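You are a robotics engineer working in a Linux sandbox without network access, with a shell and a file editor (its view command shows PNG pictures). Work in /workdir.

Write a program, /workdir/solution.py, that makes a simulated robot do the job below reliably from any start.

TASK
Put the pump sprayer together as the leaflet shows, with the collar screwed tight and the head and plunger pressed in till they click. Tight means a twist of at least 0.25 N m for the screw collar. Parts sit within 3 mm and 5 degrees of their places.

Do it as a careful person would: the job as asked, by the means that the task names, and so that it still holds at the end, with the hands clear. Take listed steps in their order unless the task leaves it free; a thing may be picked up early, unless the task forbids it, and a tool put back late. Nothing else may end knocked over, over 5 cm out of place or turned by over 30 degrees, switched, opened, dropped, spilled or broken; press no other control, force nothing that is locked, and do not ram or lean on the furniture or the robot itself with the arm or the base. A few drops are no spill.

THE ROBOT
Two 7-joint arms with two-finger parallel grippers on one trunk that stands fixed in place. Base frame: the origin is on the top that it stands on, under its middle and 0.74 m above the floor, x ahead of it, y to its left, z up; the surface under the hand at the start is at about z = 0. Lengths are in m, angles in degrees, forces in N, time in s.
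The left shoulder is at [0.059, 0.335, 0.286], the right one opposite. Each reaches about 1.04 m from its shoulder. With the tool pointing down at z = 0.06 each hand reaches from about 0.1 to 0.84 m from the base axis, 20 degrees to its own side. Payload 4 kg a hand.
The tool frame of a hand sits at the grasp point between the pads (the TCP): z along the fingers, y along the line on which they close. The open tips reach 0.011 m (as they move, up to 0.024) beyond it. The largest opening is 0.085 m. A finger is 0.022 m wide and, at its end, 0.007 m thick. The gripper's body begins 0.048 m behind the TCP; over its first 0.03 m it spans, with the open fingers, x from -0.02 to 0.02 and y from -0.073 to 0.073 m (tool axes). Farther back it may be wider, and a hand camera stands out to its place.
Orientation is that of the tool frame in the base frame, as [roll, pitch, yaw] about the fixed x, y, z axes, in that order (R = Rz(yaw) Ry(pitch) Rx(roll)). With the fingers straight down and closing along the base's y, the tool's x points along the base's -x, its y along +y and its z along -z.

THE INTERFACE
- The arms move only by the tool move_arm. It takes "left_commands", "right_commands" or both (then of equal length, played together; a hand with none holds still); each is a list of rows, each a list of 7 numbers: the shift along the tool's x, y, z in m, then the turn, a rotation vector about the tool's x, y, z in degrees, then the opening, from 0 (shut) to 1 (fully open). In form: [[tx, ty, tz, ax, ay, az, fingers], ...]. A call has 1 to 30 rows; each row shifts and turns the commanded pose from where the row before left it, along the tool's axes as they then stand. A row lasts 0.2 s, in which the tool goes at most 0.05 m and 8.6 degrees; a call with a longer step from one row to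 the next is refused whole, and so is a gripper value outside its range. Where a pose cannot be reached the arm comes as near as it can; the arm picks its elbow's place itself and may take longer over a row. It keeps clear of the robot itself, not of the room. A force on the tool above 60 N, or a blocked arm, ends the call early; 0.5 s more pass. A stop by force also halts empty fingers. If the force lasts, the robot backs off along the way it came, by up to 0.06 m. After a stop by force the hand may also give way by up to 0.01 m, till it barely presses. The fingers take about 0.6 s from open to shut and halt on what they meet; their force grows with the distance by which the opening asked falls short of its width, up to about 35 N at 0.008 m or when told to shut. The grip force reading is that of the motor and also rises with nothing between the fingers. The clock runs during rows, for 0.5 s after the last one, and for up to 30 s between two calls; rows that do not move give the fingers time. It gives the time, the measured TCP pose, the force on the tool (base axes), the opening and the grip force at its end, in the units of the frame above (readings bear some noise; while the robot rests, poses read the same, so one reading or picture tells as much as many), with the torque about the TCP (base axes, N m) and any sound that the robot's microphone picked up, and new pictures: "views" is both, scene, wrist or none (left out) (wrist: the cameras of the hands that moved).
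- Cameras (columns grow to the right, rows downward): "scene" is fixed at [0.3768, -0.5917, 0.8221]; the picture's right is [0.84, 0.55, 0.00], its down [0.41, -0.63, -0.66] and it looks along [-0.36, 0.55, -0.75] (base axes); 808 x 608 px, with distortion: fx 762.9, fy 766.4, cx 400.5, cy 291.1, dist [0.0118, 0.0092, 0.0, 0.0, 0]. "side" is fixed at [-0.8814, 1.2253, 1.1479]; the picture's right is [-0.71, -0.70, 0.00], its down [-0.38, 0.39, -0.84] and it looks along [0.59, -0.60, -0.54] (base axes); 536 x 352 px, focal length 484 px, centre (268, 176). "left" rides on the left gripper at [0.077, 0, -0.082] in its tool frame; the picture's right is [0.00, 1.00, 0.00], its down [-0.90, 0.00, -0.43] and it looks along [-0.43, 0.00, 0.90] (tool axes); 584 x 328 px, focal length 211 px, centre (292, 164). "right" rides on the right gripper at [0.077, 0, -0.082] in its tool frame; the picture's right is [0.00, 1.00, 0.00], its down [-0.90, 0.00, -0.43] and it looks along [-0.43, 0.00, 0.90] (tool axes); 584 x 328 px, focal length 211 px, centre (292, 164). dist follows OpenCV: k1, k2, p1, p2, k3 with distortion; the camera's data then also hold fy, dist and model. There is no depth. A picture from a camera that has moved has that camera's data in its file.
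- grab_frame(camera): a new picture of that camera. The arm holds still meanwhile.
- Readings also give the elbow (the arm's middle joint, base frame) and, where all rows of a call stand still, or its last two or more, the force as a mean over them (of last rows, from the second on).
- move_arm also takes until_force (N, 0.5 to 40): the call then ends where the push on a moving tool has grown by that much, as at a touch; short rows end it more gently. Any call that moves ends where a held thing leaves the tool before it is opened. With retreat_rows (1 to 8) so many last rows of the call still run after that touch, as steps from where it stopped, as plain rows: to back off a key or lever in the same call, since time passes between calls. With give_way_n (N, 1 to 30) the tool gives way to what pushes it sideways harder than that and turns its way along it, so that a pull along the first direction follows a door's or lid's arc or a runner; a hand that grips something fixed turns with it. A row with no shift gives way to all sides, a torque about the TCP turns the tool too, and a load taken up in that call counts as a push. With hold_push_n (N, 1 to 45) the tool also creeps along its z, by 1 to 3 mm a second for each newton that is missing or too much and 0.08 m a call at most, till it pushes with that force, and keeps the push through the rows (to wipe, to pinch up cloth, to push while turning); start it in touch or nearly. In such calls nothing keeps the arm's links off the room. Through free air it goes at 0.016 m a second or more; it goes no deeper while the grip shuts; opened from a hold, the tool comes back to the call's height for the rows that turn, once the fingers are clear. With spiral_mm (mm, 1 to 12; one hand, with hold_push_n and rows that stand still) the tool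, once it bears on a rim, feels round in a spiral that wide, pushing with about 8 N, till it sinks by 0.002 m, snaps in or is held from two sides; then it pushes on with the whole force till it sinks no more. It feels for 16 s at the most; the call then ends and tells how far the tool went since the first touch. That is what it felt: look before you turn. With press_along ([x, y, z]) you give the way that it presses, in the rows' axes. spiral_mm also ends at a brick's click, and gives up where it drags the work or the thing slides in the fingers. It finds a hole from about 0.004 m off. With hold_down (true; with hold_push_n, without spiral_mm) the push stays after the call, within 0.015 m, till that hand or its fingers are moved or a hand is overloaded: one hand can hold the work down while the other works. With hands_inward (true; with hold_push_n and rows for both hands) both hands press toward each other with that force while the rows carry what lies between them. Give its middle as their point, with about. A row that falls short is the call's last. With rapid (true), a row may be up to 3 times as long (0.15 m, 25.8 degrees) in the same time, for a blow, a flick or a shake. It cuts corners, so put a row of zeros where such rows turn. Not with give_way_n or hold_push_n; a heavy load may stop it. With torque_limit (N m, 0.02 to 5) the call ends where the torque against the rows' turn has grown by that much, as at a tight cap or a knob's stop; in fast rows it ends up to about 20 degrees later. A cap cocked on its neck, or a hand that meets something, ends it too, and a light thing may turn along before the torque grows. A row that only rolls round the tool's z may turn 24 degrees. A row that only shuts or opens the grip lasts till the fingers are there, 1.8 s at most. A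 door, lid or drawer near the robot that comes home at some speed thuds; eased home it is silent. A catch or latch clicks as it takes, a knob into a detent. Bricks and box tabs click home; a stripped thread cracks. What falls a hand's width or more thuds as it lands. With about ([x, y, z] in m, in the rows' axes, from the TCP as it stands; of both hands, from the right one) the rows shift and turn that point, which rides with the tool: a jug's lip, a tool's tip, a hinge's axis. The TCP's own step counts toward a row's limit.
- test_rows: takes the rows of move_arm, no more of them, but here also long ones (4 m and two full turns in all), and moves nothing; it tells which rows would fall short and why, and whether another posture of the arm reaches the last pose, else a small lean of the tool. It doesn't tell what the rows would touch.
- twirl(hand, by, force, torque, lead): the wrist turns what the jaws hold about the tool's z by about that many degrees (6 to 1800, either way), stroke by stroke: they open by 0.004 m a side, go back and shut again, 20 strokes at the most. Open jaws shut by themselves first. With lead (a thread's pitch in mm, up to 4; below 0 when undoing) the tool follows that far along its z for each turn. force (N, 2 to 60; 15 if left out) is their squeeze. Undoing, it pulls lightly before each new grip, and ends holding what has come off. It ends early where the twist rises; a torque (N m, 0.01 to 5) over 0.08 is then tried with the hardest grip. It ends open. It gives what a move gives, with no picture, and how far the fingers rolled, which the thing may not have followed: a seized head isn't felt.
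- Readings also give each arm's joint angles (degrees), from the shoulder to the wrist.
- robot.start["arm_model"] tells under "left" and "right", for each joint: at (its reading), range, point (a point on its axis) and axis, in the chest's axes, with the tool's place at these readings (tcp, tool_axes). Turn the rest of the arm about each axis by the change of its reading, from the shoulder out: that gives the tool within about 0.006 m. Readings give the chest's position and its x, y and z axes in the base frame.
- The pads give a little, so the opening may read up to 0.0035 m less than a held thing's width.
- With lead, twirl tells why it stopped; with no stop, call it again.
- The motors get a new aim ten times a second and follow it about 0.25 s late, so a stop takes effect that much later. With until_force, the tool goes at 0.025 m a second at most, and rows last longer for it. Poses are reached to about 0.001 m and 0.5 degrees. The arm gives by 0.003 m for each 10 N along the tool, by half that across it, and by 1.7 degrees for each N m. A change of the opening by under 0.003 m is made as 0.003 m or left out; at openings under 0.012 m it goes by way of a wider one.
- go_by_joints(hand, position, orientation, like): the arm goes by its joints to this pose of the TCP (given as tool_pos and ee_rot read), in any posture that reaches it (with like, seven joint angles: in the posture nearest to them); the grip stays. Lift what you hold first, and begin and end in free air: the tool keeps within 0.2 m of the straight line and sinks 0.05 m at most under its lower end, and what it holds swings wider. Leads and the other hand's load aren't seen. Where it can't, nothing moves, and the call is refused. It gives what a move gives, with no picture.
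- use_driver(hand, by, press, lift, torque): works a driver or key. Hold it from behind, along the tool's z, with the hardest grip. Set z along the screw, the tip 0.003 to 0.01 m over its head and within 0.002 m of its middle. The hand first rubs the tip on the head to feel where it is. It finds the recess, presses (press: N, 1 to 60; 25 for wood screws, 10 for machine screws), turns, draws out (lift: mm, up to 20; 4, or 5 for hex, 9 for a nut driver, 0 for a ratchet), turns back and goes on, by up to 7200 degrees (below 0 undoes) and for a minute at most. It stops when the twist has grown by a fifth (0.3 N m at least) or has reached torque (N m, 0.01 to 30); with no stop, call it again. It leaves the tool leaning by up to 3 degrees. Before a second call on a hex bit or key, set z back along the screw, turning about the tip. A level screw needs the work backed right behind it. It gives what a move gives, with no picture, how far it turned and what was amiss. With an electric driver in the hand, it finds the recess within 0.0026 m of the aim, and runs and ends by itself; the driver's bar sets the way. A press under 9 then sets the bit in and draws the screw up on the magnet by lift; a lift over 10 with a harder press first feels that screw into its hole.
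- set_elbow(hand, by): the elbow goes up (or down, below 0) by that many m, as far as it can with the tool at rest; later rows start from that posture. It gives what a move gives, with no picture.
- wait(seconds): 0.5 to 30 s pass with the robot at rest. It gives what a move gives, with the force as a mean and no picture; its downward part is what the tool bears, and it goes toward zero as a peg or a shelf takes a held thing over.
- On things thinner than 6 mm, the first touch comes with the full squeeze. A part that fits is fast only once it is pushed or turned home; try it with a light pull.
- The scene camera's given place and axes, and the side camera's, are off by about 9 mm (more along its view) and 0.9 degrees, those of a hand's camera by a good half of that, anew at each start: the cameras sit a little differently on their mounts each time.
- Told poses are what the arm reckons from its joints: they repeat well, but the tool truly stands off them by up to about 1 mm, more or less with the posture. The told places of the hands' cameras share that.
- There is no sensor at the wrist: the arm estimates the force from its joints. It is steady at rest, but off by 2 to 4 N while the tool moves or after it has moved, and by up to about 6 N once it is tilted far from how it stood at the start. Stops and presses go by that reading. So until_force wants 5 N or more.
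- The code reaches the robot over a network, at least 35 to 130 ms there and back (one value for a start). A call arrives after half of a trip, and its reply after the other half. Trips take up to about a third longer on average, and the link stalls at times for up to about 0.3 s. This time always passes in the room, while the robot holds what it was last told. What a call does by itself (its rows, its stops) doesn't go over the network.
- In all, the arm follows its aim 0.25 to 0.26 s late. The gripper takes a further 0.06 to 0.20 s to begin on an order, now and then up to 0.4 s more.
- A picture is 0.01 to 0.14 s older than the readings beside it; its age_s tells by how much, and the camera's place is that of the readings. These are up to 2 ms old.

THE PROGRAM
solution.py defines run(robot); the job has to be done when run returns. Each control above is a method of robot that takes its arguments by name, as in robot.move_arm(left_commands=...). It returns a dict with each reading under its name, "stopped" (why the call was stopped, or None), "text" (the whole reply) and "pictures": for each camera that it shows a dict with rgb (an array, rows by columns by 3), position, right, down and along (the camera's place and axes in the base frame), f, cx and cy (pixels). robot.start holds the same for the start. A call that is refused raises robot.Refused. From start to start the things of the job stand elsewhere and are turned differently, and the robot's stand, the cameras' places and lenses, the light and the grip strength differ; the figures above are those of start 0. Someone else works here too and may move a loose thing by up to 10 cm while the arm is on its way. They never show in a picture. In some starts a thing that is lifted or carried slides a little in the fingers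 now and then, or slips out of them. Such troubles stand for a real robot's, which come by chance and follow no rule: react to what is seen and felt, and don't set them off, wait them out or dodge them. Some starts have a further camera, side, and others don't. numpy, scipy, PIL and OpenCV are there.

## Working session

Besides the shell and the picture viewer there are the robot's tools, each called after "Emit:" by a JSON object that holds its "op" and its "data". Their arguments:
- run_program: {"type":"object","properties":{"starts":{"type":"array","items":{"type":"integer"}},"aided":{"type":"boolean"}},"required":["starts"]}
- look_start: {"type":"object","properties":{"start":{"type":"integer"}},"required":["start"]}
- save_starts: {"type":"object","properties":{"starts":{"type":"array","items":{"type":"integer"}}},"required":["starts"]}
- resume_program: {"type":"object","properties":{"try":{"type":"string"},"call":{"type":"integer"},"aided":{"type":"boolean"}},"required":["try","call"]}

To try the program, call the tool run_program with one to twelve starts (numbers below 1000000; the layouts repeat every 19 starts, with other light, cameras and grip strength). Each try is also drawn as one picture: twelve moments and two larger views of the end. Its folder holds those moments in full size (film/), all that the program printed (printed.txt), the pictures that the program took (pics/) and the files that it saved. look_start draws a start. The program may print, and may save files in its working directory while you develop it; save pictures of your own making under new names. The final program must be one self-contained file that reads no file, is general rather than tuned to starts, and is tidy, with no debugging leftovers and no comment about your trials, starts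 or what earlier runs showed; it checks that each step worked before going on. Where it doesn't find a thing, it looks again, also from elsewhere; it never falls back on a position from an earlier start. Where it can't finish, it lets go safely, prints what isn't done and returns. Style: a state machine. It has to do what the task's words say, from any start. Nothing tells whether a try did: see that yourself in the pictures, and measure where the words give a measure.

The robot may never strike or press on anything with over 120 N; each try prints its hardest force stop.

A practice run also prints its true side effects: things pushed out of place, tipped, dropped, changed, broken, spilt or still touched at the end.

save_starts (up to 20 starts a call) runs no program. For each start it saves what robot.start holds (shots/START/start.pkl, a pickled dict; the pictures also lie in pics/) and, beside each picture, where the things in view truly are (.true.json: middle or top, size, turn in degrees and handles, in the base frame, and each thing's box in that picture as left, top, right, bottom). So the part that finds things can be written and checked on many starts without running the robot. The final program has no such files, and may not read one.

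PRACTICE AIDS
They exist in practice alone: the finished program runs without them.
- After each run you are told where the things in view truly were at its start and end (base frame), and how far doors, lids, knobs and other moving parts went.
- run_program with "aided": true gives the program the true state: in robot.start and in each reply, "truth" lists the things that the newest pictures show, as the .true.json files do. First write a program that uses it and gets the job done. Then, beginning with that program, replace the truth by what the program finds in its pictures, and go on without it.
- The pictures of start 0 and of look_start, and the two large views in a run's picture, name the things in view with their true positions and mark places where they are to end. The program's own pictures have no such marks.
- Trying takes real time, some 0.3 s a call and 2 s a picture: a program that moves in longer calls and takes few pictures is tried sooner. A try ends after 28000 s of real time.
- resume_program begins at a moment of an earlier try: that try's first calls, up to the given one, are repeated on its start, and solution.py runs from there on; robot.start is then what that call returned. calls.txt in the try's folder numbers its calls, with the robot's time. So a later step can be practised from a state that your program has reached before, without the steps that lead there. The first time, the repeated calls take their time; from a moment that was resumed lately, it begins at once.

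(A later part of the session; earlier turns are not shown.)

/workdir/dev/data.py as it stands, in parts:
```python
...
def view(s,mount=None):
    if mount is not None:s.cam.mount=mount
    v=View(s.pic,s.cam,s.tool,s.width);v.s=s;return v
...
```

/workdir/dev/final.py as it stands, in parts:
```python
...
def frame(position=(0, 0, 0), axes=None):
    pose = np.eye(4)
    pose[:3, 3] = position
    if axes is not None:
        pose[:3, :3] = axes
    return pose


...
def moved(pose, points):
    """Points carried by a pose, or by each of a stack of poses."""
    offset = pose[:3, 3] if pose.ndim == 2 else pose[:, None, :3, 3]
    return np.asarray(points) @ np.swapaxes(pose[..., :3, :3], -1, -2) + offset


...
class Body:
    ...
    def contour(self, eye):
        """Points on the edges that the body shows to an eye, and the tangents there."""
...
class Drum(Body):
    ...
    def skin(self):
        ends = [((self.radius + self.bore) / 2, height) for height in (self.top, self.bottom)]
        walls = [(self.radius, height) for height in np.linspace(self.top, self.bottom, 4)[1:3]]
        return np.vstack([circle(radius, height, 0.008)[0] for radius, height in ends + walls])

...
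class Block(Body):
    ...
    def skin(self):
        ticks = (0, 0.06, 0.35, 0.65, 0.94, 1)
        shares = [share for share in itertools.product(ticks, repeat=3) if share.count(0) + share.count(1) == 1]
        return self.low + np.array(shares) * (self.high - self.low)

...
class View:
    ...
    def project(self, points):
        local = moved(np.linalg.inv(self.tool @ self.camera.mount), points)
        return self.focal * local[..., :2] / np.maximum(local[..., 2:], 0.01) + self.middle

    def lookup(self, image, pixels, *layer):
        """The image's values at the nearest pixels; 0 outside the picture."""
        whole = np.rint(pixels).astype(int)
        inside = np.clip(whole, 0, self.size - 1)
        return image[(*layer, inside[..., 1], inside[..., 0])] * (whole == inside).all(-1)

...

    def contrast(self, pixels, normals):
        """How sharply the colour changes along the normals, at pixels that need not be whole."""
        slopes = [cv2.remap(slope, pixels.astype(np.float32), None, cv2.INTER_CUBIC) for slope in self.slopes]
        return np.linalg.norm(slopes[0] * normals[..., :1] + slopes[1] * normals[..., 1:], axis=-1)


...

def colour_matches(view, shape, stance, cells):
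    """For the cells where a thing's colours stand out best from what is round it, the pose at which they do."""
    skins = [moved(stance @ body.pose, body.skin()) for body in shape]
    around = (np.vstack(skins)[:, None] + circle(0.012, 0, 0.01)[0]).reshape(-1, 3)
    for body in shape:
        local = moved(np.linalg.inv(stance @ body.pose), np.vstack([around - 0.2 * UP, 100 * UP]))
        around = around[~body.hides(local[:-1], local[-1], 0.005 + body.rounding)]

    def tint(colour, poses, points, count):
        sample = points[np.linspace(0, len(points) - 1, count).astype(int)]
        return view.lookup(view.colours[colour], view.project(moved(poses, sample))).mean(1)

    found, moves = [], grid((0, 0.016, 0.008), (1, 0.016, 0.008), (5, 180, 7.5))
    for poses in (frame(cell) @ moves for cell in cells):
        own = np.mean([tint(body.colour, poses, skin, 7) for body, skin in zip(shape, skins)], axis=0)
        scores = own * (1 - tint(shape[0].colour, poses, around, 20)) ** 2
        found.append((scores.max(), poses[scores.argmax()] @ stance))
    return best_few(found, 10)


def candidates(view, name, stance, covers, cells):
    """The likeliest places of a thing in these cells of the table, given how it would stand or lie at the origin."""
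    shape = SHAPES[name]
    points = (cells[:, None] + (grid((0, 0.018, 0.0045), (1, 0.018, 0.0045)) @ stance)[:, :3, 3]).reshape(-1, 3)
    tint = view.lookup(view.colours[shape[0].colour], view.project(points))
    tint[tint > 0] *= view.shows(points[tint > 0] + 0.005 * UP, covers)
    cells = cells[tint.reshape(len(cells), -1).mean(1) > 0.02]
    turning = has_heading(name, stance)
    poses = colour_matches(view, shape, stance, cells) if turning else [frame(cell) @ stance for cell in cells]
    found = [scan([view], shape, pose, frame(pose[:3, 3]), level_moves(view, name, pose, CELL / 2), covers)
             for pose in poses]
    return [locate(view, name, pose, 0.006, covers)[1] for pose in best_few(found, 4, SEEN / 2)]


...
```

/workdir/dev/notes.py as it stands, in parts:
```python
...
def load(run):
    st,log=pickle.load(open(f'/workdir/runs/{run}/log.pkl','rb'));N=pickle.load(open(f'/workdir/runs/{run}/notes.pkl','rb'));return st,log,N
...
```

```bash
cd /workdir; cp -r dev/p dev/p_v3; head -20 dev/sim.py; python - <<'E'
import re
p='dev/p/45_vision.py';s=open(p).read()
s=s.replace('''    def contrast(self, pixels, normals):''','''    def veil(self, bodies):
        """Weights for the pixels, low where they may show the fingers or one of the given (body, pose) pairs."""
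        weights = np.ones(self.size[::-1], np.float32)
        for body, pose in (*self.fingers, *bodies):
            edge = body.contour(moved(np.linalg.inv(pose @ body.pose), self.eye))[0]
            if len(edge) and body.colour != "wood":
                outline = cv2.convexHull(np.rint(self.project(moved(pose @ body.pose, edge))).astype(np.int32))
                cv2.fillConvexPoly(weights, outline, 0.3)
        return weights

    def contrast(self, pixels, normals):''')
open(p,'w').write(s)
p='dev/p/50_finding.py';s=open(p).read()
s=s.replace("def colour_matches(view, shape, stance, cells):","def colour_matches(view, shape, stance, covers, cells):")
s=s.replace('''    skins = [moved(stance @ body.pose, body.skin()) for body in shape]
''','''    veil = view.veil(covers)
    colours = {body.colour: view.colours[body.colour] * veil for body in shape}
    skins = [moved(stance @ body.pose, body.skin()) for body in shape]
''')
s=s.replace("return view.lookup(view.colours[colour], view.project(moved(poses, sample))).mean(1)","return view.lookup(colours[colour], view.project(moved(poses, sample))).mean(1)")
s=s.replace("poses = colour_matches(view, shape, stance, cells) if turning else [frame(cell) @ stance for cell in cells]","poses = colour_matches(view, shape, stance, covers, cells) if turning else [frame(at) @ stance for at in cells]")
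open(p,'w').write(s)
E
cat dev/p/[1-6]*.py > dev/final.py; export OMP_NUM_THREADS=1; (python dev/t_loose.py barrel,head,plunger far > /tmp/far1.txt 2>&1; python dev/t_loose.py barrel,head,plunger near > /tmp/near1.txt 2>&1) > /dev/null 2>&1 &
sleep 45; cat /tmp/far1.txt; grep -c veil solution.py
```

```text
"""offline stand-ins: an Assembly with the table of a logged run"""
exec(open('/workdir/dev/notes.py').read().split("if __name__")[0])
class Stub:
    class Refused(Exception):pass
    def __init__(s,start):s.start=start
def assembly(run,k=1):
    st,log,N=load(run);A=Assembly(Stub(st));n=N[k]
    A.link.readings=[x[3] for x in log[:n['i']] if 'left_tool_pos' in x[3]][-1]
    A.table=Table(n['table']);A.arm=A.arms[n['arm']=='right'];A.stores={p:N[1]['table'][p.name] for p in STEPS}
    for a in A.arms:
        c=Camera.__new__(Camera);c.mount=c.told_mount=N[1]['mounts'][a.side];c.gains=N[1]['gains'][a.side];a.camera=c
    return A,st,log,N
def logview(A,r):
    side,p=list(r['pictures'].items())[0];p=dict(p,rgb=cv2.imdecode(np.frombuffer(p['png'],np.uint8),1))
    return View(p,A.arms[side=='right'].camera,toolpose(r,side),r[side+'_gripper_width'])
22.200 barrel t83 22s -> 0.51 e3 t83
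22.201 barrel t84 24s -> 0.48 e0 t83
22.202 barrel t83 4s -> 0.64 e2 t83
0
```

Emit:
{"op": "run_program", "data": {"starts": [400,401,402,403,404,405,406,407,408,409,410,411]}}

```text
start 400: the program ran to its end; ended at 550 s after 164 calls; force stops 0; side effects: none; picture: runs/032_start400/film.png
truly, at the start (base frame, m): neck seal middle [0.095, 0.188, 0.006], turned -88.0 degrees; pump barrel middle [0.23, 0.27, 0.092], turned -90.0 degrees; screw collar middle [0.131, -0.245, 0.011], turned -59.0 degrees; sprayer head middle [0.25, -0.248, 0.025], turned -90.0 degrees; pump plunger middle [0.23, 0.21, 0.099], turned -90.0 degrees; sprayer leaflet middle [0.476, -0.063, 0.133], turned -97.0 degrees; sprayer bottle middle [0.21, 0.0, 0.069], turned -90.0 degrees; glass polish tub middle [0.58, 0.52, 0.045], turned -72.0 degrees
truly, at the end (base frame, m): neck seal middle [0.095, 0.188, 0.006], turned -88.0 degrees; pump barrel middle [0.23, 0.27, 0.092], turned -90.0 degrees; screw collar middle [0.131, -0.245, 0.011], turned -59.0 degrees; sprayer head middle [0.25, -0.248, 0.025], turned -90.0 degrees; pump plunger middle [0.23, 0.21, 0.099], turned -90.0 degrees; glass polish tub middle [0.58, 0.52, 0.045], turned -72.0 degrees
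survey (seal): the nest is nowhere to be seen
survey (seal): the nest is nowhere to be seen
survey (seal): the nest is nowhere to be seen
survey (seal): the nest is nowhere to be seen
Not done: seal, barrel, collar, head, plunger.

start 401: the program ran to its end; ended at 613 s after 198 calls; force stops 0; side effects: none; picture: runs/032_start401/film.png
truly, at the start (base frame, m): neck seal middle [0.111, 0.189, 0.006], turned -61.0 degrees; pump barrel middle [0.23, 0.27, 0.092], turned -90.0 degrees; screw collar middle [0.132, -0.137, 0.011], turned -85.0 degrees; sprayer head middle [0.25, -0.248, 0.025], turned -90.0 degrees; pump plunger middle [0.23, 0.21, 0.099], turned -90.0 degrees; sprayer leaflet middle [0.483, -0.043, 0.133], turned -74.0 degrees; sprayer bottle middle [0.21, 0.0, 0.069], turned -90.0 degrees
truly, at the end (base frame, m): neck seal middle [0.211, 0.001, 0.127], turned -92.0 degrees; pump barrel middle [0.211, 0.001, 0.095], turned -90.0 degrees; screw collar middle [0.21, 0.0, 0.13], turned -91.0 degrees; sprayer head middle [0.211, 0.003, 0.156], turned -91.0 degrees; pump plunger middle [0.211, 0.001, 0.142], turned -120.0 degrees; glass polish tub middle [0.58, 0.52, 0.045], turned -72.0 degrees
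lift (barrel): it has slipped out of the fingers
The sprayer is assembled.

start 402: the program ran to its end; ended at 1013 s after 254 calls; force stops 0; side effects: none; picture: runs/032_start402/film.png
truly, at the start (base frame, m): neck seal middle [0.215, 0.111, 0.006], turned -83.0 degrees; pump barrel middle [0.23, 0.27, 0.092], turned -90.0 degrees; screw collar middle [0.162, -0.128, 0.011], turned -128.0 degrees; sprayer head middle [0.25, -0.248, 0.025], turned -90.0 degrees; pump plunger middle [0.23, 0.21, 0.099], turned -90.0 degrees; sprayer leaflet middle [0.472, -0.028, 0.133], turned -99.0 degrees; sprayer bottle middle [0.21, 0.0, 0.069], turned -90.0 degrees; glass polish tub middle [0.58, 0.52, 0.045], turned -72.0 degrees
truly, at the end (base frame, m): neck seal middle [0.21, -0.001, 0.127], turned -68.0 degrees; pump barrel middle [0.21, -0.001, 0.095], turned -91.0 degrees; screw collar middle [0.21, 0.0, 0.13], turned -130.0 degrees; sprayer head middle [0.21, 0.001, 0.156], turned -90.0 degrees; pump plunger middle [0.21, -0.001, 0.142], turned -120.0 degrees; glass polish tub middle [0.58, 0.52, 0.045], turned -72.0 degrees
take (seal): it is not where it was last seen
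approach (barrel): it is not where it was last seen
carry (head): a move was cut short: stopped (left hand): the held thing left the tool; the commanded pose is now the measured one
The sprayer is assembled.

start 403: the program ran to its end; ended at 612 s after 193 calls; force stops 0; side effects: none; picture: runs/032_start403/film.png
truly, at the start (base frame, m): neck seal middle [0.162, 0.144, 0.006], turned -112.0 degrees; pump barrel middle [0.23, 0.27, 0.092], turned -90.0 degrees; screw collar middle [0.011, -0.11, 0.011], turned -68.0 degrees; sprayer head middle [0.25, -0.248, 0.025], turned -90.0 degrees; pump plunger middle [0.23, 0.21, 0.099], turned -90.0 degrees; sprayer leaflet middle [0.501, -0.122, 0.133], turned -81.0 degrees; sprayer bottle middle [0.21, 0.0, 0.069], turned -90.0 degrees
truly, at the end (base frame, m): neck seal middle [0.211, 0.001, 0.127], turned -126.0 degrees; pump barrel middle [0.211, 0.001, 0.095], turned -101.0 degrees; screw collar middle [0.21, 0.0, 0.13], turned -54.0 degrees; sprayer head middle [0.211, 0.003, 0.156], turned -91.0 degrees; pump plunger middle [0.211, 0.001, 0.142], turned -121.0 degrees
take (seal): it is not where it was last seen
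The sprayer is assembled.

start 404: the program ran to its end; ended at 883 s after 255 calls; force stops 0; side effects: none; picture: runs/032_start404/film.png
truly, at the start (base frame, m): neck seal middle [0.032, 0.084, 0.006], turned -73.0 degrees; pump barrel middle [0.23, 0.27, 0.092], turned -90.0 degrees; screw collar middle [0.072, -0.177, 0.011], turned -78.0 degrees; sprayer head middle [0.25, -0.248, 0.025], turned -90.0 degrees; pump plunger middle [0.23, 0.21, 0.099], turned -90.0 degrees; sprayer leaflet middle [0.443, 0.076, 0.133], turned -91.0 degrees; sprayer bottle middle [0.21, 0.0, 0.069], turned -90.0 degrees
truly, at the end (base frame, m): pump barrel middle [0.21, 0.0, 0.095], turned 62.0 degrees; screw collar middle [0.21, 0.0, 0.13], turned -67.0 degrees; sprayer head middle [0.211, 0.002, 0.168], turned -90.0 degrees; pump plunger middle [0.23, 0.21, 0.099], turned -90.0 degrees; glass polish tub middle [0.58, 0.52, 0.045], turned -72.0 degrees
carry (barrel): a move was cut short: stopped (right hand): the held thing left the tool; the commanded pose is now the measured one
Not done: head, plunger.

start 405: the program ran to its end; ended at 638 s after 197 calls; force stops 0; side effects: none; picture: runs/032_start405/film.png
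truly, at the start (base frame, m): neck seal middle [0.095, 0.065, 0.006], turned -108.0 degrees; pump barrel middle [0.23, 0.27, 0.092], turned -90.0 degrees; screw collar middle [0.103, -0.151, 0.011], turned -61.0 degrees; sprayer head middle [0.25, -0.248, 0.025], turned -90.0 degrees; pump plunger middle [0.23, 0.21, 0.099], turned -90.0 degrees; sprayer leaflet middle [0.447, 0.098, 0.133], turned -98.0 degrees; sprayer bottle middle [0.21, 0.0, 0.069], turned -90.0 degrees
truly, at the end (base frame, m): neck seal middle [0.21, 0.001, 0.127], turned -114.0 degrees; pump barrel middle [0.21, 0.001, 0.095], turned -99.0 degrees; screw collar middle [0.21, 0.0, 0.13], turned -42.0 degrees; sprayer head middle [0.211, 0.003, 0.156], turned -90.0 degrees; pump plunger middle [0.21, 0.001, 0.142], turned -120.0 degrees; glass polish tub middle [0.58, 0.52, 0.045], turned -72.0 degrees
approach (collar): it is not where it was last seen
The sprayer is assembled.

start 406: the program ran to its end; ended at 665 s after 202 calls; force stops 0; side effects: none; picture: runs/032_start406/film.png
truly, at the start (base frame, m): neck seal middle [0.212, 0.108, 0.006], turned -67.0 degrees; pump barrel middle [0.23, 0.27, 0.092], turned -90.0 degrees; screw collar middle [0.013, -0.108, 0.011], turned -66.0 degrees; sprayer head middle [0.25, -0.248, 0.025], turned -90.0 degrees; pump plunger middle [0.23, 0.21, 0.099], turned -90.0 degrees; sprayer leaflet middle [0.481, 0.056, 0.133], turned -101.0 degrees; glass polish tub middle [0.58, 0.52, 0.045], turned -72.0 degrees; sprayer bottle middle [0.21, 0.0, 0.069], turned -90.0 degrees
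truly, at the end (base frame, m): neck seal middle [0.209, 0.0, 0.127], turned -73.0 degrees; pump barrel middle [0.21, -0.001, 0.095], turned -92.0 degrees; screw collar middle [0.21, 0.0, 0.13], turned -43.0 degrees; sprayer head middle [0.21, 0.001, 0.156], turned -90.0 degrees; pump plunger middle [0.21, -0.001, 0.142], turned -120.0 degrees; glass polish tub middle [0.58, 0.52, 0.045], turned -72.0 degrees
take (collar): it is not where it was last seen
The sprayer is assembled.

start 407: the program ran to its end; ended at 595 s after 186 calls; force stops 0; side effects: none; picture: runs/032_start407/film.png
truly, at the start (base frame, m): neck seal middle [0.081, 0.244, 0.006], turned -93.0 degrees; pump barrel middle [0.23, 0.27, 0.092], turned -90.0 degrees; screw collar middle [0.089, -0.197, 0.011], turned -69.0 degrees; sprayer head middle [0.25, -0.248, 0.025], turned -90.0 degrees; pump plunger middle [0.23, 0.21, 0.099], turned -90.0 degrees; sprayer leaflet middle [0.467, -0.084, 0.133], turned -70.0 degrees; glass polish tub middle [0.58, 0.52, 0.045], turned -72.0 degrees; sprayer bottle middle [0.21, 0.0, 0.069], turned -90.0 degrees
truly, at the end (base frame, m): neck seal middle [0.211, -0.001, 0.127], turned -105.0 degrees; pump barrel middle [0.211, -0.001, 0.095], turned -100.0 degrees; screw collar middle [0.21, 0.0, 0.13], turned -51.0 degrees; sprayer head middle [0.211, 0.001, 0.157], turned -90.0 degrees; pump plunger middle [0.211, -0.001, 0.142], turned -119.0 degrees; glass polish tub middle [0.58, 0.52, 0.045], turned -72.0 degrees
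The sprayer is assembled.

start 408: the program ran to its end; ended at 586 s after 182 calls; force stops 0; side effects: none; picture: runs/032_start408/film.png
truly, at the start (base frame, m): neck seal middle [0.145, 0.13, 0.006], turned -110.0 degrees; pump barrel middle [0.23, 0.17, 0.092], turned -90.0 degrees; screw collar middle [0.036, -0.176, 0.011], turned -91.0 degrees; sprayer head middle [0.25, -0.348, 0.025], turned -90.0 degrees; pump plunger middle [0.23, 0.11, 0.099], turned -90.0 degrees; sprayer leaflet middle [0.503, -0.011, 0.133], turned -98.0 degrees; sprayer bottle middle [0.21, -0.1, 0.069], turned -90.0 degrees
truly, at the end (base frame, m): neck seal middle [0.211, -0.1, 0.127], turned -113.0 degrees; pump barrel middle [0.212, -0.1, 0.095], turned -98.0 degrees; screw collar middle [0.21, -0.1, 0.13], turned -73.0 degrees; sprayer head middle [0.212, -0.098, 0.156], turned -90.0 degrees; pump plunger middle [0.212, -0.1, 0.142], turned -100.0 degrees
The sprayer is assembled.

start 409: the program ran to its end; ended at 599 s after 192 calls; force stops 0; side effects: none; picture: runs/032_start409/film.png
truly, at the start (base frame, m): neck seal middle [0.139, 0.11, 0.006], turned -58.0 degrees; pump barrel middle [0.23, 0.27, 0.092], turned -90.0 degrees; screw collar middle [0.11, -0.227, 0.011], turned -52.0 degrees; sprayer head middle [0.25, -0.248, 0.025], turned -90.0 degrees; pump plunger middle [0.23, 0.21, 0.099], turned -90.0 degrees; sprayer bottle middle [0.21, 0.0, 0.069], turned -90.0 degrees; sprayer leaflet middle [0.531, 0.068, 0.133], turned -90.0 degrees
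truly, at the end (base frame, m): pump barrel middle [0.21, -0.002, 0.095], turned -99.0 degrees; screw collar middle [0.21, 0.0, 0.13], turned -37.0 degrees; sprayer head middle [0.211, 0.0, 0.156], turned -90.0 degrees; pump plunger middle [0.21, -0.002, 0.142], turned -120.0 degrees; glass polish tub middle [0.58, 0.52, 0.045], turned -72.0 degrees
take (seal): it is not where it was last seen
The sprayer is assembled.

start 410: the program ran to its end; ended at 613 s after 195 calls; force stops 0; side effects: none; picture: runs/032_start410/film.png
truly, at the start (base frame, m): neck seal middle [0.168, 0.168, 0.006], turned -108.0 degrees; pump barrel middle [0.23, 0.27, 0.092], turned -90.0 degrees; screw collar middle [0.129, -0.101, 0.011], turned -94.0 degrees; sprayer head middle [0.25, -0.248, 0.025], turned -90.0 degrees; pump plunger middle [0.23, 0.21, 0.099], turned -90.0 degrees; sprayer leaflet middle [0.404, -0.103, 0.133], turned -90.0 degrees; sprayer bottle middle [0.21, 0.0, 0.069], turned -90.0 degrees; glass polish tub middle [0.58, 0.52, 0.045], turned -72.0 degrees
truly, at the end (base frame, m): neck seal middle [0.211, 0.0, 0.127], turned -136.0 degrees; pump barrel middle [0.211, 0.0, 0.095], turned -99.0 degrees; screw collar middle [0.21, 0.0, 0.13], turned -96.0 degrees; sprayer head middle [0.212, 0.002, 0.157], turned -90.0 degrees; pump plunger middle [0.211, 0.0, 0.142], turned -119.0 degrees; glass polish tub middle [0.58, 0.52, 0.045], turned -72.0 degrees
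The sprayer is assembled.

start 411: the program ran to its end; ended at 578 s after 182 calls; force stops 0; side effects: none; picture: runs/032_start411/film.png
truly, at the start (base frame, m): neck seal middle [0.055, 0.111, 0.006], turned -81.0 degrees; pump barrel middle [0.23, 0.27, 0.092], turned -90.0 degrees; screw collar middle [0.034, -0.103, 0.011], turned -82.0 degrees; sprayer head middle [0.25, -0.248, 0.025], turned -90.0 degrees; pump plunger middle [0.23, 0.21, 0.099], turned -90.0 degrees; sprayer leaflet middle [0.452, -0.031, 0.133], turned -74.0 degrees; glass polish tub middle [0.58, 0.52, 0.045], turned -72.0 degrees; sprayer bottle middle [0.21, 0.0, 0.069], turned -90.0 degrees
truly, at the end (base frame, m): neck seal middle [0.21, -0.001, 0.127], turned -105.0 degrees; pump barrel middle [0.21, -0.001, 0.095], turned -99.0 degrees; screw collar middle [0.21, -0.001, 0.13], turned -66.0 degrees; sprayer head middle [0.21, 0.001, 0.156], turned -90.0 degrees; pump plunger middle [0.21, -0.001, 0.142], turned -121.0 degrees; glass polish tub middle [0.58, 0.52, 0.045], turned -72.0 degrees
The sprayer is assembled.
```

```bash
cd /workdir; python dev/notes.py 032_start400 | head -20; python dev/notes.py 032_start404; cat dev/pic.py dev/show.py | head -60
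```

```text
40 136s cpu15 l seal survey  0.57 0.57 0.27 0.27 0.26 0.24 0.23 0.23 0.22 the nest is nowhere to be seen
40 136s cpu0 l seal recover  
80 274s cpu15 r seal survey  0.57 0.67 0.23 0.2 0.18 0.16 0.16 0.16 0.16 the nest is nowhere to be seen
80 274s cpu0 r seal recover  
120 402s cpu14 l seal survey  0.67 0.56 0.28 0.27 0.27 0.24 0.22 0.22 0.22 the nest is nowhere to be seen
120 402s cpu0 l seal recover  
160 540s cpu15 r seal survey  0.52 0.6 0.2 0.18 0.16 0.16 0.16 0.16 0.16 the nest is nowhere to be seen
162 544s cpu0 r seal give_up  
164 550s cpu0 r seal finish  
22 66s cpu23 l seal survey est [0.032 0.084 0.006] t0 0.71 0.73 0.43 1.0 0.95 0.73 0.8 0.57 
39 150s cpu6 r seal calibrate_other_hand est [0.032 0.082 0.006] t0 
43 167s cpu1 r seal approach est [0.033 0.084 0.006] t0 
47 173s cpu0 r seal take est [0.034 0.084 0.006] t0 
48 175s cpu0 r seal lift est [0.034 0.084 0.045] t0 
50 178s cpu0 r seal carry est [ 0.21  -0.001  0.16 ] t0 
52 180s cpu0 r seal aim est [ 0.21  -0.001  0.139] t0 
55 184s cpu0 r seal fit est [ 0.21  -0.001  0.135] t0 
60 203s cpu1 r seal check est [ 0.21  -0.001  0.13 ] t12 0.86 
65 219s cpu0 r seal press est [ 0.21  -0.001  0.13 ] t12 
70 240s cpu1 r seal check est [0.211 0.    0.126] t0 0.81 
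74 250s cpu2 r barrel approach est [0.231 0.27  0.092] t0 
78 255s cpu0 r barrel take est [0.231 0.271 0.092] t0 
79 261s cpu0 r barrel lift est [0.231 0.27  0.227] t0 
82 266s cpu0 r barrel carry est [0.236 0.13  0.299] t0 a move was cut short: stopped (right hand): the held thing l
84 269s cpu0 r barrel recover est [0.231 0.271 0.092] t0 
90 285s cpu5 r barrel search est [0.319 0.088 0.015] t83 0.04 0.58 
97 318s cpu61 r barrel inspect est [0.319 0.087 0.015] t83 0.67 
101 364s cpu4 r barrel approach est [0.319 0.089 0.015] t83 
105 370s cpu0 r barrel take est [0.319 0.088 0.015] t83 
106 376s cpu0 r barrel lift est [0.319 0.088 0.149] t84 
111 396s cpu5 r barrel lay_down est [ 0.36  -0.305  0.02 ] t85 
118 423s cpu43 r barrel inspect est [ 0.36  -0.296  0.015] t83 0.57 
124 471s cpu2 l barrel approach est [ 0.361 -0.295  0.015] t83 
128 476s cpu0 l barrel take est [ 0.361 -0.295  0.015] t83 
129 482s cpu0 l barrel lift est [ 0.362 -0.296  0.149] t83 
133 490s cpu1 l barrel carry est [ 0.21  -0.     0.235] t0 0.79 
135 493s cpu0 l barrel aim est [0.21  0.001 0.215] t0 
139 502s cpu0 l barrel fit est [0.21  0.    0.094] t0 
145 520s cpu1 l barrel check est [0.211 0.001 0.094] t0 0.89 
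149 528s cpu2 l collar approach est [ 0.072 -0.178  0.011] t0 0.85 
153 534s cpu0 l collar take est [ 0.072 -0.178  0.011] t0 
154 536s cpu0 l collar lift est [ 0.072 -0.179  0.052] t0 
158 541s cpu1 l collar carry est [0.211 0.001 0.208] t1 0.75 
160 543s cpu0 l collar aim est [0.211 0.001 0.188] t0 
165 550s cpu0 l collar fit est [0.211 0.    0.138] t0 
170 565s cpu1 l collar check est [0.211 0.    0.138] t0 0.81 
178 668s cpu0 l collar tighten est [0.211 0.    0.138] t0 
184 686s cpu1 l collar check est [0.21  0.    0.129] t0 0.83 
187 694s cpu1 l head approach est [ 0.25  -0.248  0.024] t0 0.96 
191 701s cpu0 l head take est [ 0.251 -0.249  0.025] t0 
192 703s cpu0 l head lift est [ 0.25  -0.248  0.075] t0 
195 708s cpu1 l head carry est [0.21  0.003 0.212] t0 0.87 
198 711s cpu1 l head aim est [0.21  0.002 0.193] t0 0.87 
204 724s cpu0 l head fit est [ 0.211 -0.001  0.156] t1 
209 741s cpu3 l head check est [0.21  0.002 0.168] t2 0.76 
216 760s cpu0 l head press est [0.21  0.002 0.168] t2 
221 777s cpu3 l head check est [0.211 0.002 0.167] t2 0.82 
226 789s cpu0 l head press est [0.211 0.002 0.167] t2 
231 804s cpu3 l head check est [0.211 0.002 0.167] t2 0.82 
236 822s cpu0 l head press est [0.211 0.002 0.167] t2 
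241 837s cpu3 l head check est [0.211 0.002 0.167] t2 0.81 
246 856s cpu0 l head press est [0.211 0.002 0.167] t2 
251 871s cpu3 l head check est [0.211 0.002 0.166] t2 0.81 
253 876s cpu0 l head give_up est [0.211 0.002 0.166] t2 
255 882s cpu0 l head finish est [0.211 0.002 0.166] t2 
"""pic.py RUN[,RUN] tags cols scale [x0 x1 y0 y1]"""
import pickle,sys,numpy as np,cv2
sys.path.insert(0,'/workdir/dev');from mont import mont
ims=[]
for run in sys.argv[1].split(','):
  st,log=pickle.load(open(f'/workdir/runs/{run}/log.pkl','rb'))
  for i,(t,n,kw,r) in enumerate(log):
    if any(p in t or p==str(i+1) for p in sys.argv[2].split(',')):
        for k,p in (r.get('pictures') or {}).items():
            im=cv2.imdecode(np.frombuffer(p['png'],np.uint8),1)[...,::-1]
            if len(sys.argv)>5:x0,x1,y0,y1=map(int,sys.argv[5:9]);im=im[y0:y1,x0:x1]
            k=float(sys.argv[4]);im=cv2.resize(im,None,fx=k,fy=k,interpolation=cv2.INTER_CUBIC if k>=1 else cv2.INTER_AREA)
            cv2.putText(im,f"s{run.split('start')[1]} {i+1} {t}",(3,13),0,0.45,(0,255,255),1,cv2.LINE_AA);ims.append(im)
mont(ims,'/workdir/v/a.png',int(sys.argv[3]))
"""show.py RUN [tag-substring] [part] : print the log"""
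import pickle,sys,numpy as np
st,log=pickle.load(open(f'/workdir/runs/{sys.argv[1]}/log.pkl','rb'))
pats=sys.argv[2].split(',') if len(sys.argv)>2 else [''];parts=sys.argv[3].split(',') if len(sys.argv)>3 else []
for i,(t,n,kw,r) in enumerate(log):
    if not any(p in t for p in pats):continue
    h='left' if 'left_commands' in kw or kw.get('hand')=='left' else 'right'
    o={k:v for k,v in kw.items() if k in('until_force','hold_push_n','spiral_mm','by')}
    ex={k:v for k,v in r.items() if not k.startswith(('left_','right_','chest','pictures','time','truth')) and 'allow' not in k and v is not None}
    ex={k:(str(v)[:70]) for k,v in ex.items() if not k.startswith(('stopped in','stopped ('))}
    if h+'_tool_pos' not in r: print(i+1,t,n,ex);continue
    tr=[(x['centre'],x['tilt']) for x in r.get('truth') or [] if any(p in x['name'] for p in parts)]
    print(i+1,f"{r['time']:.0f}s",t,n[:4],h[0],*o.values(),r[h+'_tool_pos'],r[h+'_force'],'w',r[h+'_gripper_width'],r[h+'_grip_force'],ex or '',*tr)
```

View /workdir/runs/032_start400/film.png

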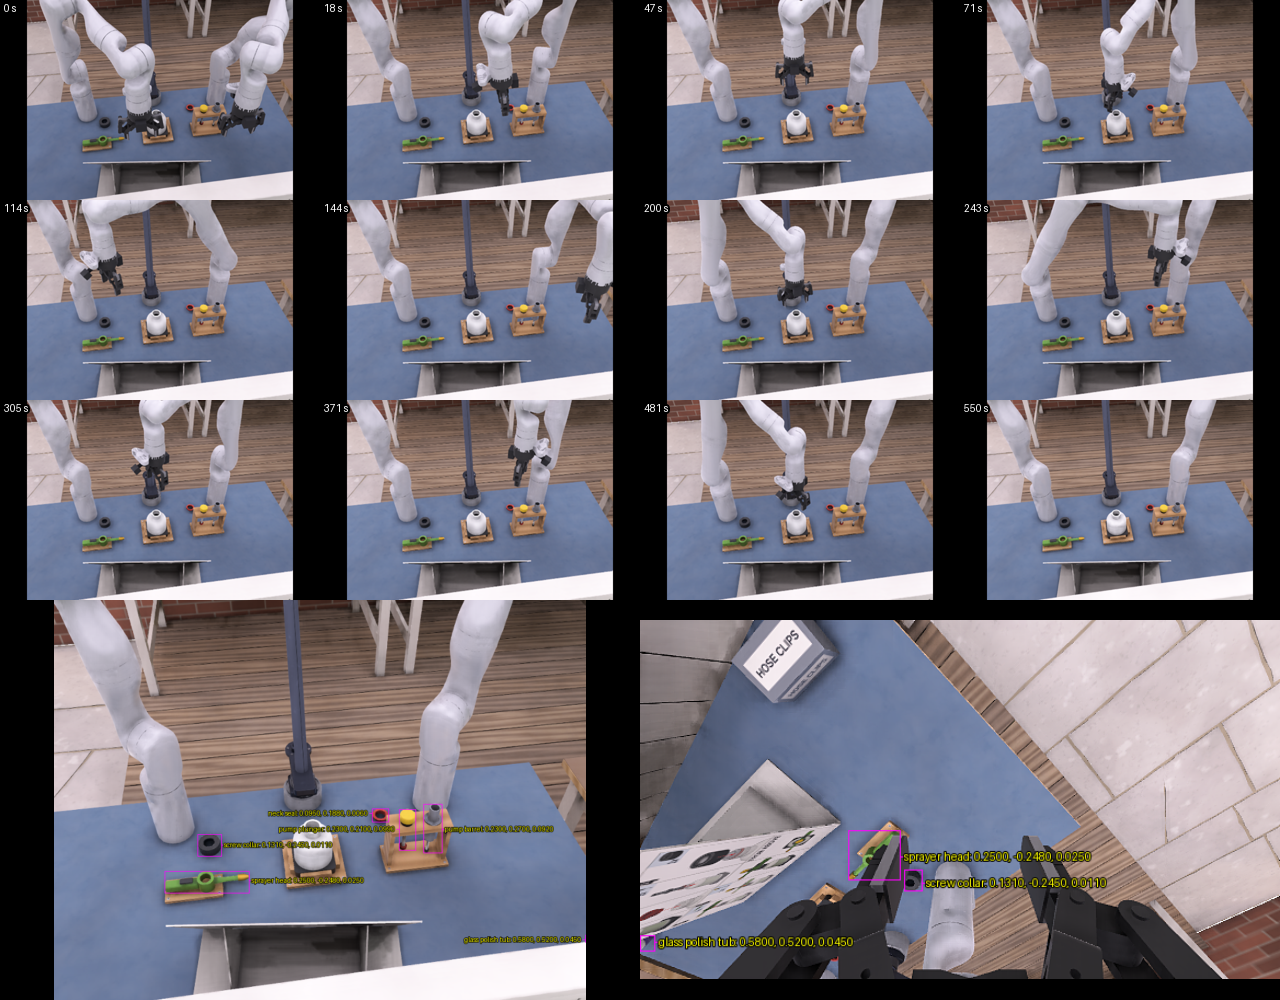

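```bash
cd /workdir; export OMP_NUM_THREADS=1; cat /tmp/far1.txt | grep -c .; grep '<<<' /tmp/far1.txt; echo; grep '<<<' /tmp/near1.txt; grep -c . /tmp/near1.txt; cat > /tmp/sc.py <<'E'
import glob,pickle,numpy as np
rows=[]
for f in sorted(glob.glob('/workdir/runs/0[123]*/notes.pkl')):
    N=pickle.load(open(f,'rb'))
    if N and N[0]['state']=='survey' and N[0].get('scores'):
        rows.append((f.split('/')[3],N[0]['scores']))
seen={}
for r,s in rows: seen[r.split('start')[1]]=(r,s)
nest=sorted((next((v for k,v in s if k=='find_nest'),9),r) for r,s in seen.values())
print(len(nest),nest[:20],np.median([n[0] for n in nest]))
lf=sorted((next((v for k,v in s if k=='find_leaflet'),9),r) for r,s in seen.values());print(lf[:6])
for i in range(6):
    v=sorted(([v for k,v in s if k=='search'][i],r) for r,s in seen.values() if len([v for k,v in s if k=='search'])==6);print(i,v[:5])
print([ (r,s) for r,s in seen.values() if len([v for k,v in s if k=='search'])!=6])
E
python /tmp/sc.py; python dev/pic.py 032_start400 survey 3 0.7 >/dev/null; python dev/show.py 032_start404 head:aim,head:fit,head:press
```

```text
62
22.204 barrel t83 22s -> 0.36 e1729 t100  <<<
22.205 barrel t83 24s -> 0.44 e7 t78  <<<
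23.201 barrel t83 27s -> 0.48 e12 t91  <<<
23.202 barrel t83 31s -> 0.52 e785 t110  <<<
24.205 barrel t92 32s -> 0.51 e7 t83  <<<
31.201 barrel t92 18s -> 0.63 e6 t100  <<<
22.201 head t56 10s -> 0.49 e5 t158  <<<
22.204 head t5 2s -> 0.62 e13 t0  <<<
22.207 head t90 10s -> 0.55 e5 t173  <<<
25.205 head t164 12s -> 0.70 e6 t180  <<<
25.208 head t0 2s -> 0.60 e10 t0  <<<
30.305 head t106 5s -> 0.56 e6 t90  <<<
31.200 head t90 10s -> 0.50 e10 t171  <<<
31.201 head t101 12s -> 0.52 e4 t177  <<<
31.202 head t90 5s -> 0.56 e6 t90  <<<
31.203 head t0 2s -> 0.57 e11 t0  <<<
31.204 head t4 3s -> 0.57 e13 t0  <<<
31.207 head t4 3s -> 0.11 e19 t0  <<<

23.201 barrel t83 7s -> 0.22 e158 t83  <<<
('023_start203', 'barrel', 18) none <<<
30.305 head t106 39s -> 0.48 e5 t174  <<<
32
83 [(0.27, '032_start400'), (0.31, '019_start113'), (0.31, '032_start402'), (0.33, '020_start128'), (0.34, '018_start105'), (0.34, '019_start111'), (0.36, '019_start26'), (0.36, '021_start142'), (0.37, '020_start126'), (0.37, '025_start210'), (0.37, '031_start203'), (0.38, '018_start102'), (0.38, '018_start108'), (0.38, '019_start115'), (0.38, '021_start137'), (0.38, '032_start401'), (0.39, '018_start109'), (0.39, '020_start123'), (0.39, '020_start127'), (0.39, '020_start130')] 0.42
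[(0.41, '032_start402'), (0.45, '032_start403'), (0.46, '030_start308'), (0.48, '019_start116'), (0.49, '018_start105'), (0.5, '019_start118')]
0 [(0.48, '019_start111'), (0.5, '020_start128'), (0.51, '018_start105'), (0.52, '019_start113'), (0.52, '031_start202')]
1 [(0.93, '019_start113'), (0.95, '030_start309'), (0.96, '018_start107'), (0.97, '019_start111'), (0.97, '020_start128')]
2 [(0.83, '032_start410'), (0.85, '019_start113'), (0.86, '020_start128'), (0.86, '031_start203'), (0.87, '018_start109')]
3 [(0.67, '032_start402'), (0.7, '030_start307'), (0.71, '021_start142'), (0.72, '018_start109'), (0.72, '031_start200')]
4 [(0.36, '021_start142'), (0.75, '020_start124'), (0.75, '032_start402'), (0.76, '020_start121'), (0.77, '018_start107')]
5 [(0.46, '025_start209'), (0.48, '021_start133'), (0.51, '018_start105'), (0.51, '018_start110'), (0.51, '032_start403')]
[('032_start400', [('search', 0.57), ('find_leaflet', 0.57), ('find_nest', 0.27), ('find_nest', 0.27), ('find_nest', 0.26), ('find_nest', 0.24), ('find_nest', 0.23), ('find_nest', 0.23), ('find_nest', 0.22)])]
196 710s head:aim move l [0.2098, -0.0002, 0.2168] [-0.9, 0.3, -1.4] w 0.038 33.3 
197 711s head:aim move l 7 [0.2098, -0.0002, 0.2088] [0.0, -0.7, -1.4] w 0.038 34.0 
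198 711s head:aim move l [0.2098, -0.0003, 0.2092] [0.1, -0.7, -1.4] w 0.038 33.6 
199 714s head:fit move l 7 [0.2107, -0.0012, 0.1925] [-0.5, 0.4, -0.2] w 0.038 33.9 {'stopped': 'stopped in row 5 (left hand): the force on the tool changed by as much'}
200 716s head:fit move l 30.0 [0.2107, -0.0019, 0.1791] [-1.7, 2.8, 23.1] w 0.038 34.3 
201 718s head:fit move l 30.0 [0.211, -0.0028, 0.1727] [-0.4, 5.2, 29.4] w 0.038 32.9 
202 720s head:fit move l 30.0 [0.211, -0.0028, 0.1723] [0.3, 3.8, 29.2] w 0.038 33.2 
203 723s head:fit move l [0.2104, -0.0021, 0.1727] [-0.2, 2.2, -0.2] w 0.0605 0.2 
204 724s head:fit move l [0.2107, -0.0016, 0.2187] [0.4, 0.0, -0.4] w 0.0605 0.1 
210 745s head:press move l [0.2104, -0.0003, 0.217] [-0.2, 0.8, -0.9] w 0.0248 0.0 
211 746s head:press move l [0.2098, 0.0004, 0.2581] [0.6, -0.3, -1.8] w 0.0248 0.0 
212 752s head:press go_b l [0.2109, 0.0004, 0.237] [0.5, 1.5, 0.8] w 0.0248 0.1 
213 754s head:press move l 6 [0.2098, -0.0001, 0.2091] [0.7, 0.8, -0.9] w 0.0248 0.2 {'stopped': 'stopped in row 7 (left hand): the force on the tool changed by as much'}
214 757s head:press move l 40.0 [0.2105, -0.0002, 0.2073] [-4.0, 8.7, 40.2] w 0.0244 5.3 
215 759s head:press move l 40.0 [0.2106, -0.0002, 0.2072] [-3.9, 8.6, 39.6] w 0.0244 5.4 
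216 760s head:press move l [0.2108, 0.0015, 0.2113] [2.4, -0.1, -0.3] w 0.0256 0.4 {'stopped': 'stopped in row 2 (left hand): the held thing left the tool; the comman'}
222 781s head:press move l [0.2102, 0.0001, 0.2282] [-1.4, 2.0, 0.4] w 0.0 27.0 
223 783s head:press go_b l [0.2111, -0.0186, 0.2367] [0.2, 0.6, -1.3] w 0.0 27.0 
224 785s head:press move l 6 [0.2109, -0.0182, 0.2082] [2.4, 2.9, 2.0] w 0.0 27.3 {'stopped': 'stopped in row 7 (left hand): the force on the tool changed by as much'}
225 788s head:press move l 40.0 [0.2113, -0.0201, 0.2079] [-3.9, 9.1, 40.0] w 0.0 27.0 
226 789s head:press move l [0.2105, -0.0186, 0.2297] [0.7, 2.4, -2.5] w 0.0 27.3 
232 808s head:press move l [0.2102, 0.0002, 0.2268] [0.7, 1.5, -2.5] w 0.0 26.6 
233 817s head:press go_b l [0.2104, -0.0179, 0.2366] [0.5, 1.0, -0.6] w 0.0 26.6 
234 819s head:press move l 6 [0.2118, -0.0189, 0.2082] [2.3, 0.7, 1.4] w 0.0 26.7 {'stopped': 'stopped in row 7 (left hand): the force on the tool changed by as much'}
235 821s head:press move l 40.0 [0.212, -0.0202, 0.2079] [-1.8, 7.8, 40.4] w 0.0 27.4 
236 822s head:press move l [0.2112, -0.0191, 0.2289] [0.8, 0.4, -2.0] w 0.0 26.9 
242 842s head:press move l [0.2103, -0.0001, 0.2271] [1.1, 0.5, -0.8] w 0.0 27.7 
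243 850s head:press go_b l [0.2105, -0.0184, 0.2372] [1.2, 1.1, -1.4] w 0.0 26.8 
244 853s head:press move l 6 [0.2104, -0.0181, 0.2083] [-0.9, 0.4, -0.7] w 0.0 27.6 {'stopped': 'stopped in row 8 (left hand): the force on the tool changed by as much'}
245 855s head:press move l 40.0 [0.2106, -0.0203, 0.2079] [-4.4, 8.6, 40.4] w 0.0 27.3 
246 856s head:press move l [0.2107, -0.0185, 0.2277] [-1.3, 0.1, -0.7] w 0.0 27.4 
```

```bash
cd /workdir; export OMP_NUM_THREADS=1; cat > /tmp/sc.py <<'E'
import glob,pickle,numpy as np,re
for f in sorted(glob.glob('/workdir/runs/02[3-9]*/log.pkl')+glob.glob('/workdir/runs/03*/log.pkl')):
    st,log=pickle.load(open(f,'rb'))
    fit=[(kw,r) for t,n,kw,r in log if t=='head:fit']
    if not fit:continue
    h='left' if 'left_commands' in fit[0][0] else 'right'
    tr=None
    for t,n,kw,r in log:
        for x in r.get('truth') or []:
            if 'barrel' in x['name']:tr=x
        if t=='head:fit':break
    print(f.split('/')[3],h[0],'barrel',tr and (tr.get('turn') or tr.get('yaw')),[(round(r[h+'_tool_pos'][2]*1e3),'S'*('spiral_mm' in kw)+'!'*bool(r.get('heard'))) for kw,r in fit[:-2]],'press'*any(t=='head:press' for t,*_ in log))
print(tr)
E
python /tmp/sc.py
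```

```text
024_start200 l barrel 124.0 [(215, ''), (209, ''), (192, ''), (184, ''), (184, '')] press
024_start203 l barrel 39.0 [(218, ''), (210, ''), (173, ''), (164, ''), (164, '')] 
025_start201 l barrel -98.0 [(216, ''), (209, ''), (191, ''), (167, '!')] 
025_start202 l barrel -92.0 [(216, ''), (208, ''), (190, ''), (168, '!')] 
025_start208 l barrel -92.0 [(216, ''), (208, ''), (190, ''), (174, ''), (166, ''), (165, ''), (165, ''), (211, ''), (216, ''), (208, ''), (198, ''), (193, ''), (190, ''), (189, ''), (186, ''), (182, '')] press
025_start209 l barrel -79.0 [(216, ''), (209, ''), (191, ''), (171, '!')] 
027_start208 l barrel -93.0 [(190, ''), (169, '!')] 
028_start208 l barrel -92.0 [(190, ''), (168, '!')] 
029_start208 l barrel -93.0 [(192, ''), (179, ''), (174, ''), (173, ''), (172, '')] press
030_start300 l barrel -90.0 [(189, ''), (170, '!')] 
030_start301 l barrel -99.0 [(189, ''), (167, '!')] 
030_start302 l barrel -98.0 [(190, ''), (172, '!')] 
030_start303 l barrel 101.0 [(190, ''), (169, '!')] 
030_start304 l barrel -69.0 [(190, ''), (180, ''), (177, ''), (174, ''), (173, ''), (171, '')] press
030_start306 l barrel -98.0 [(188, ''), (168, '!')] 
030_start307 l barrel -99.0 [(190, ''), (171, '!')] 
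030_start308 l barrel -101.0 [(189, ''), (168, '!')] 
030_start309 l barrel -100.0 [(190, ''), (171, '!')] 
030_start310 l barrel -99.0 [(189, ''), (172, '!')] 
030_start311 l barrel -98.0 [(190, ''), (169, '!')] 
032_start401 l barrel None [(189, ''), (169, '!')] 
032_start402 l barrel None [(189, ''), (168, '!')] 
032_start403 l barrel None [(190, ''), (171, '!')] 
032_start404 l barrel None [(192, ''), (179, ''), (173, ''), (172, '')] press
032_start405 l barrel None [(190, ''), (170, '!')] 
032_start406 l barrel None [(190, ''), (169, '!')] 
032_start407 l barrel None [(190, ''), (172, '!')] 
032_start408 l barrel None [(189, ''), (170, '!')] 
032_start409 l barrel None [(188, ''), (171, '!')] 
032_start410 l barrel None [(189, ''), (171, '!')] 
032_start411 l barrel None [(190, ''), (172, '!')] 
None
```

```bash
cd /workdir; python dev/pic.py 032_start404 head:check,head:aim,collar:check 4 2 212 372 60 220; ls runs/032_start404; cat runs/032_start404/printed.txt
```

```text
calls.txt
film
film.png
log.pkl
notes.pkl
pics
printed.txt
solution.py
carry (barrel): a move was cut short: stopped (right hand): the held thing left the tool; the commanded pose is now the measured one
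Not done: head, plunger.
```

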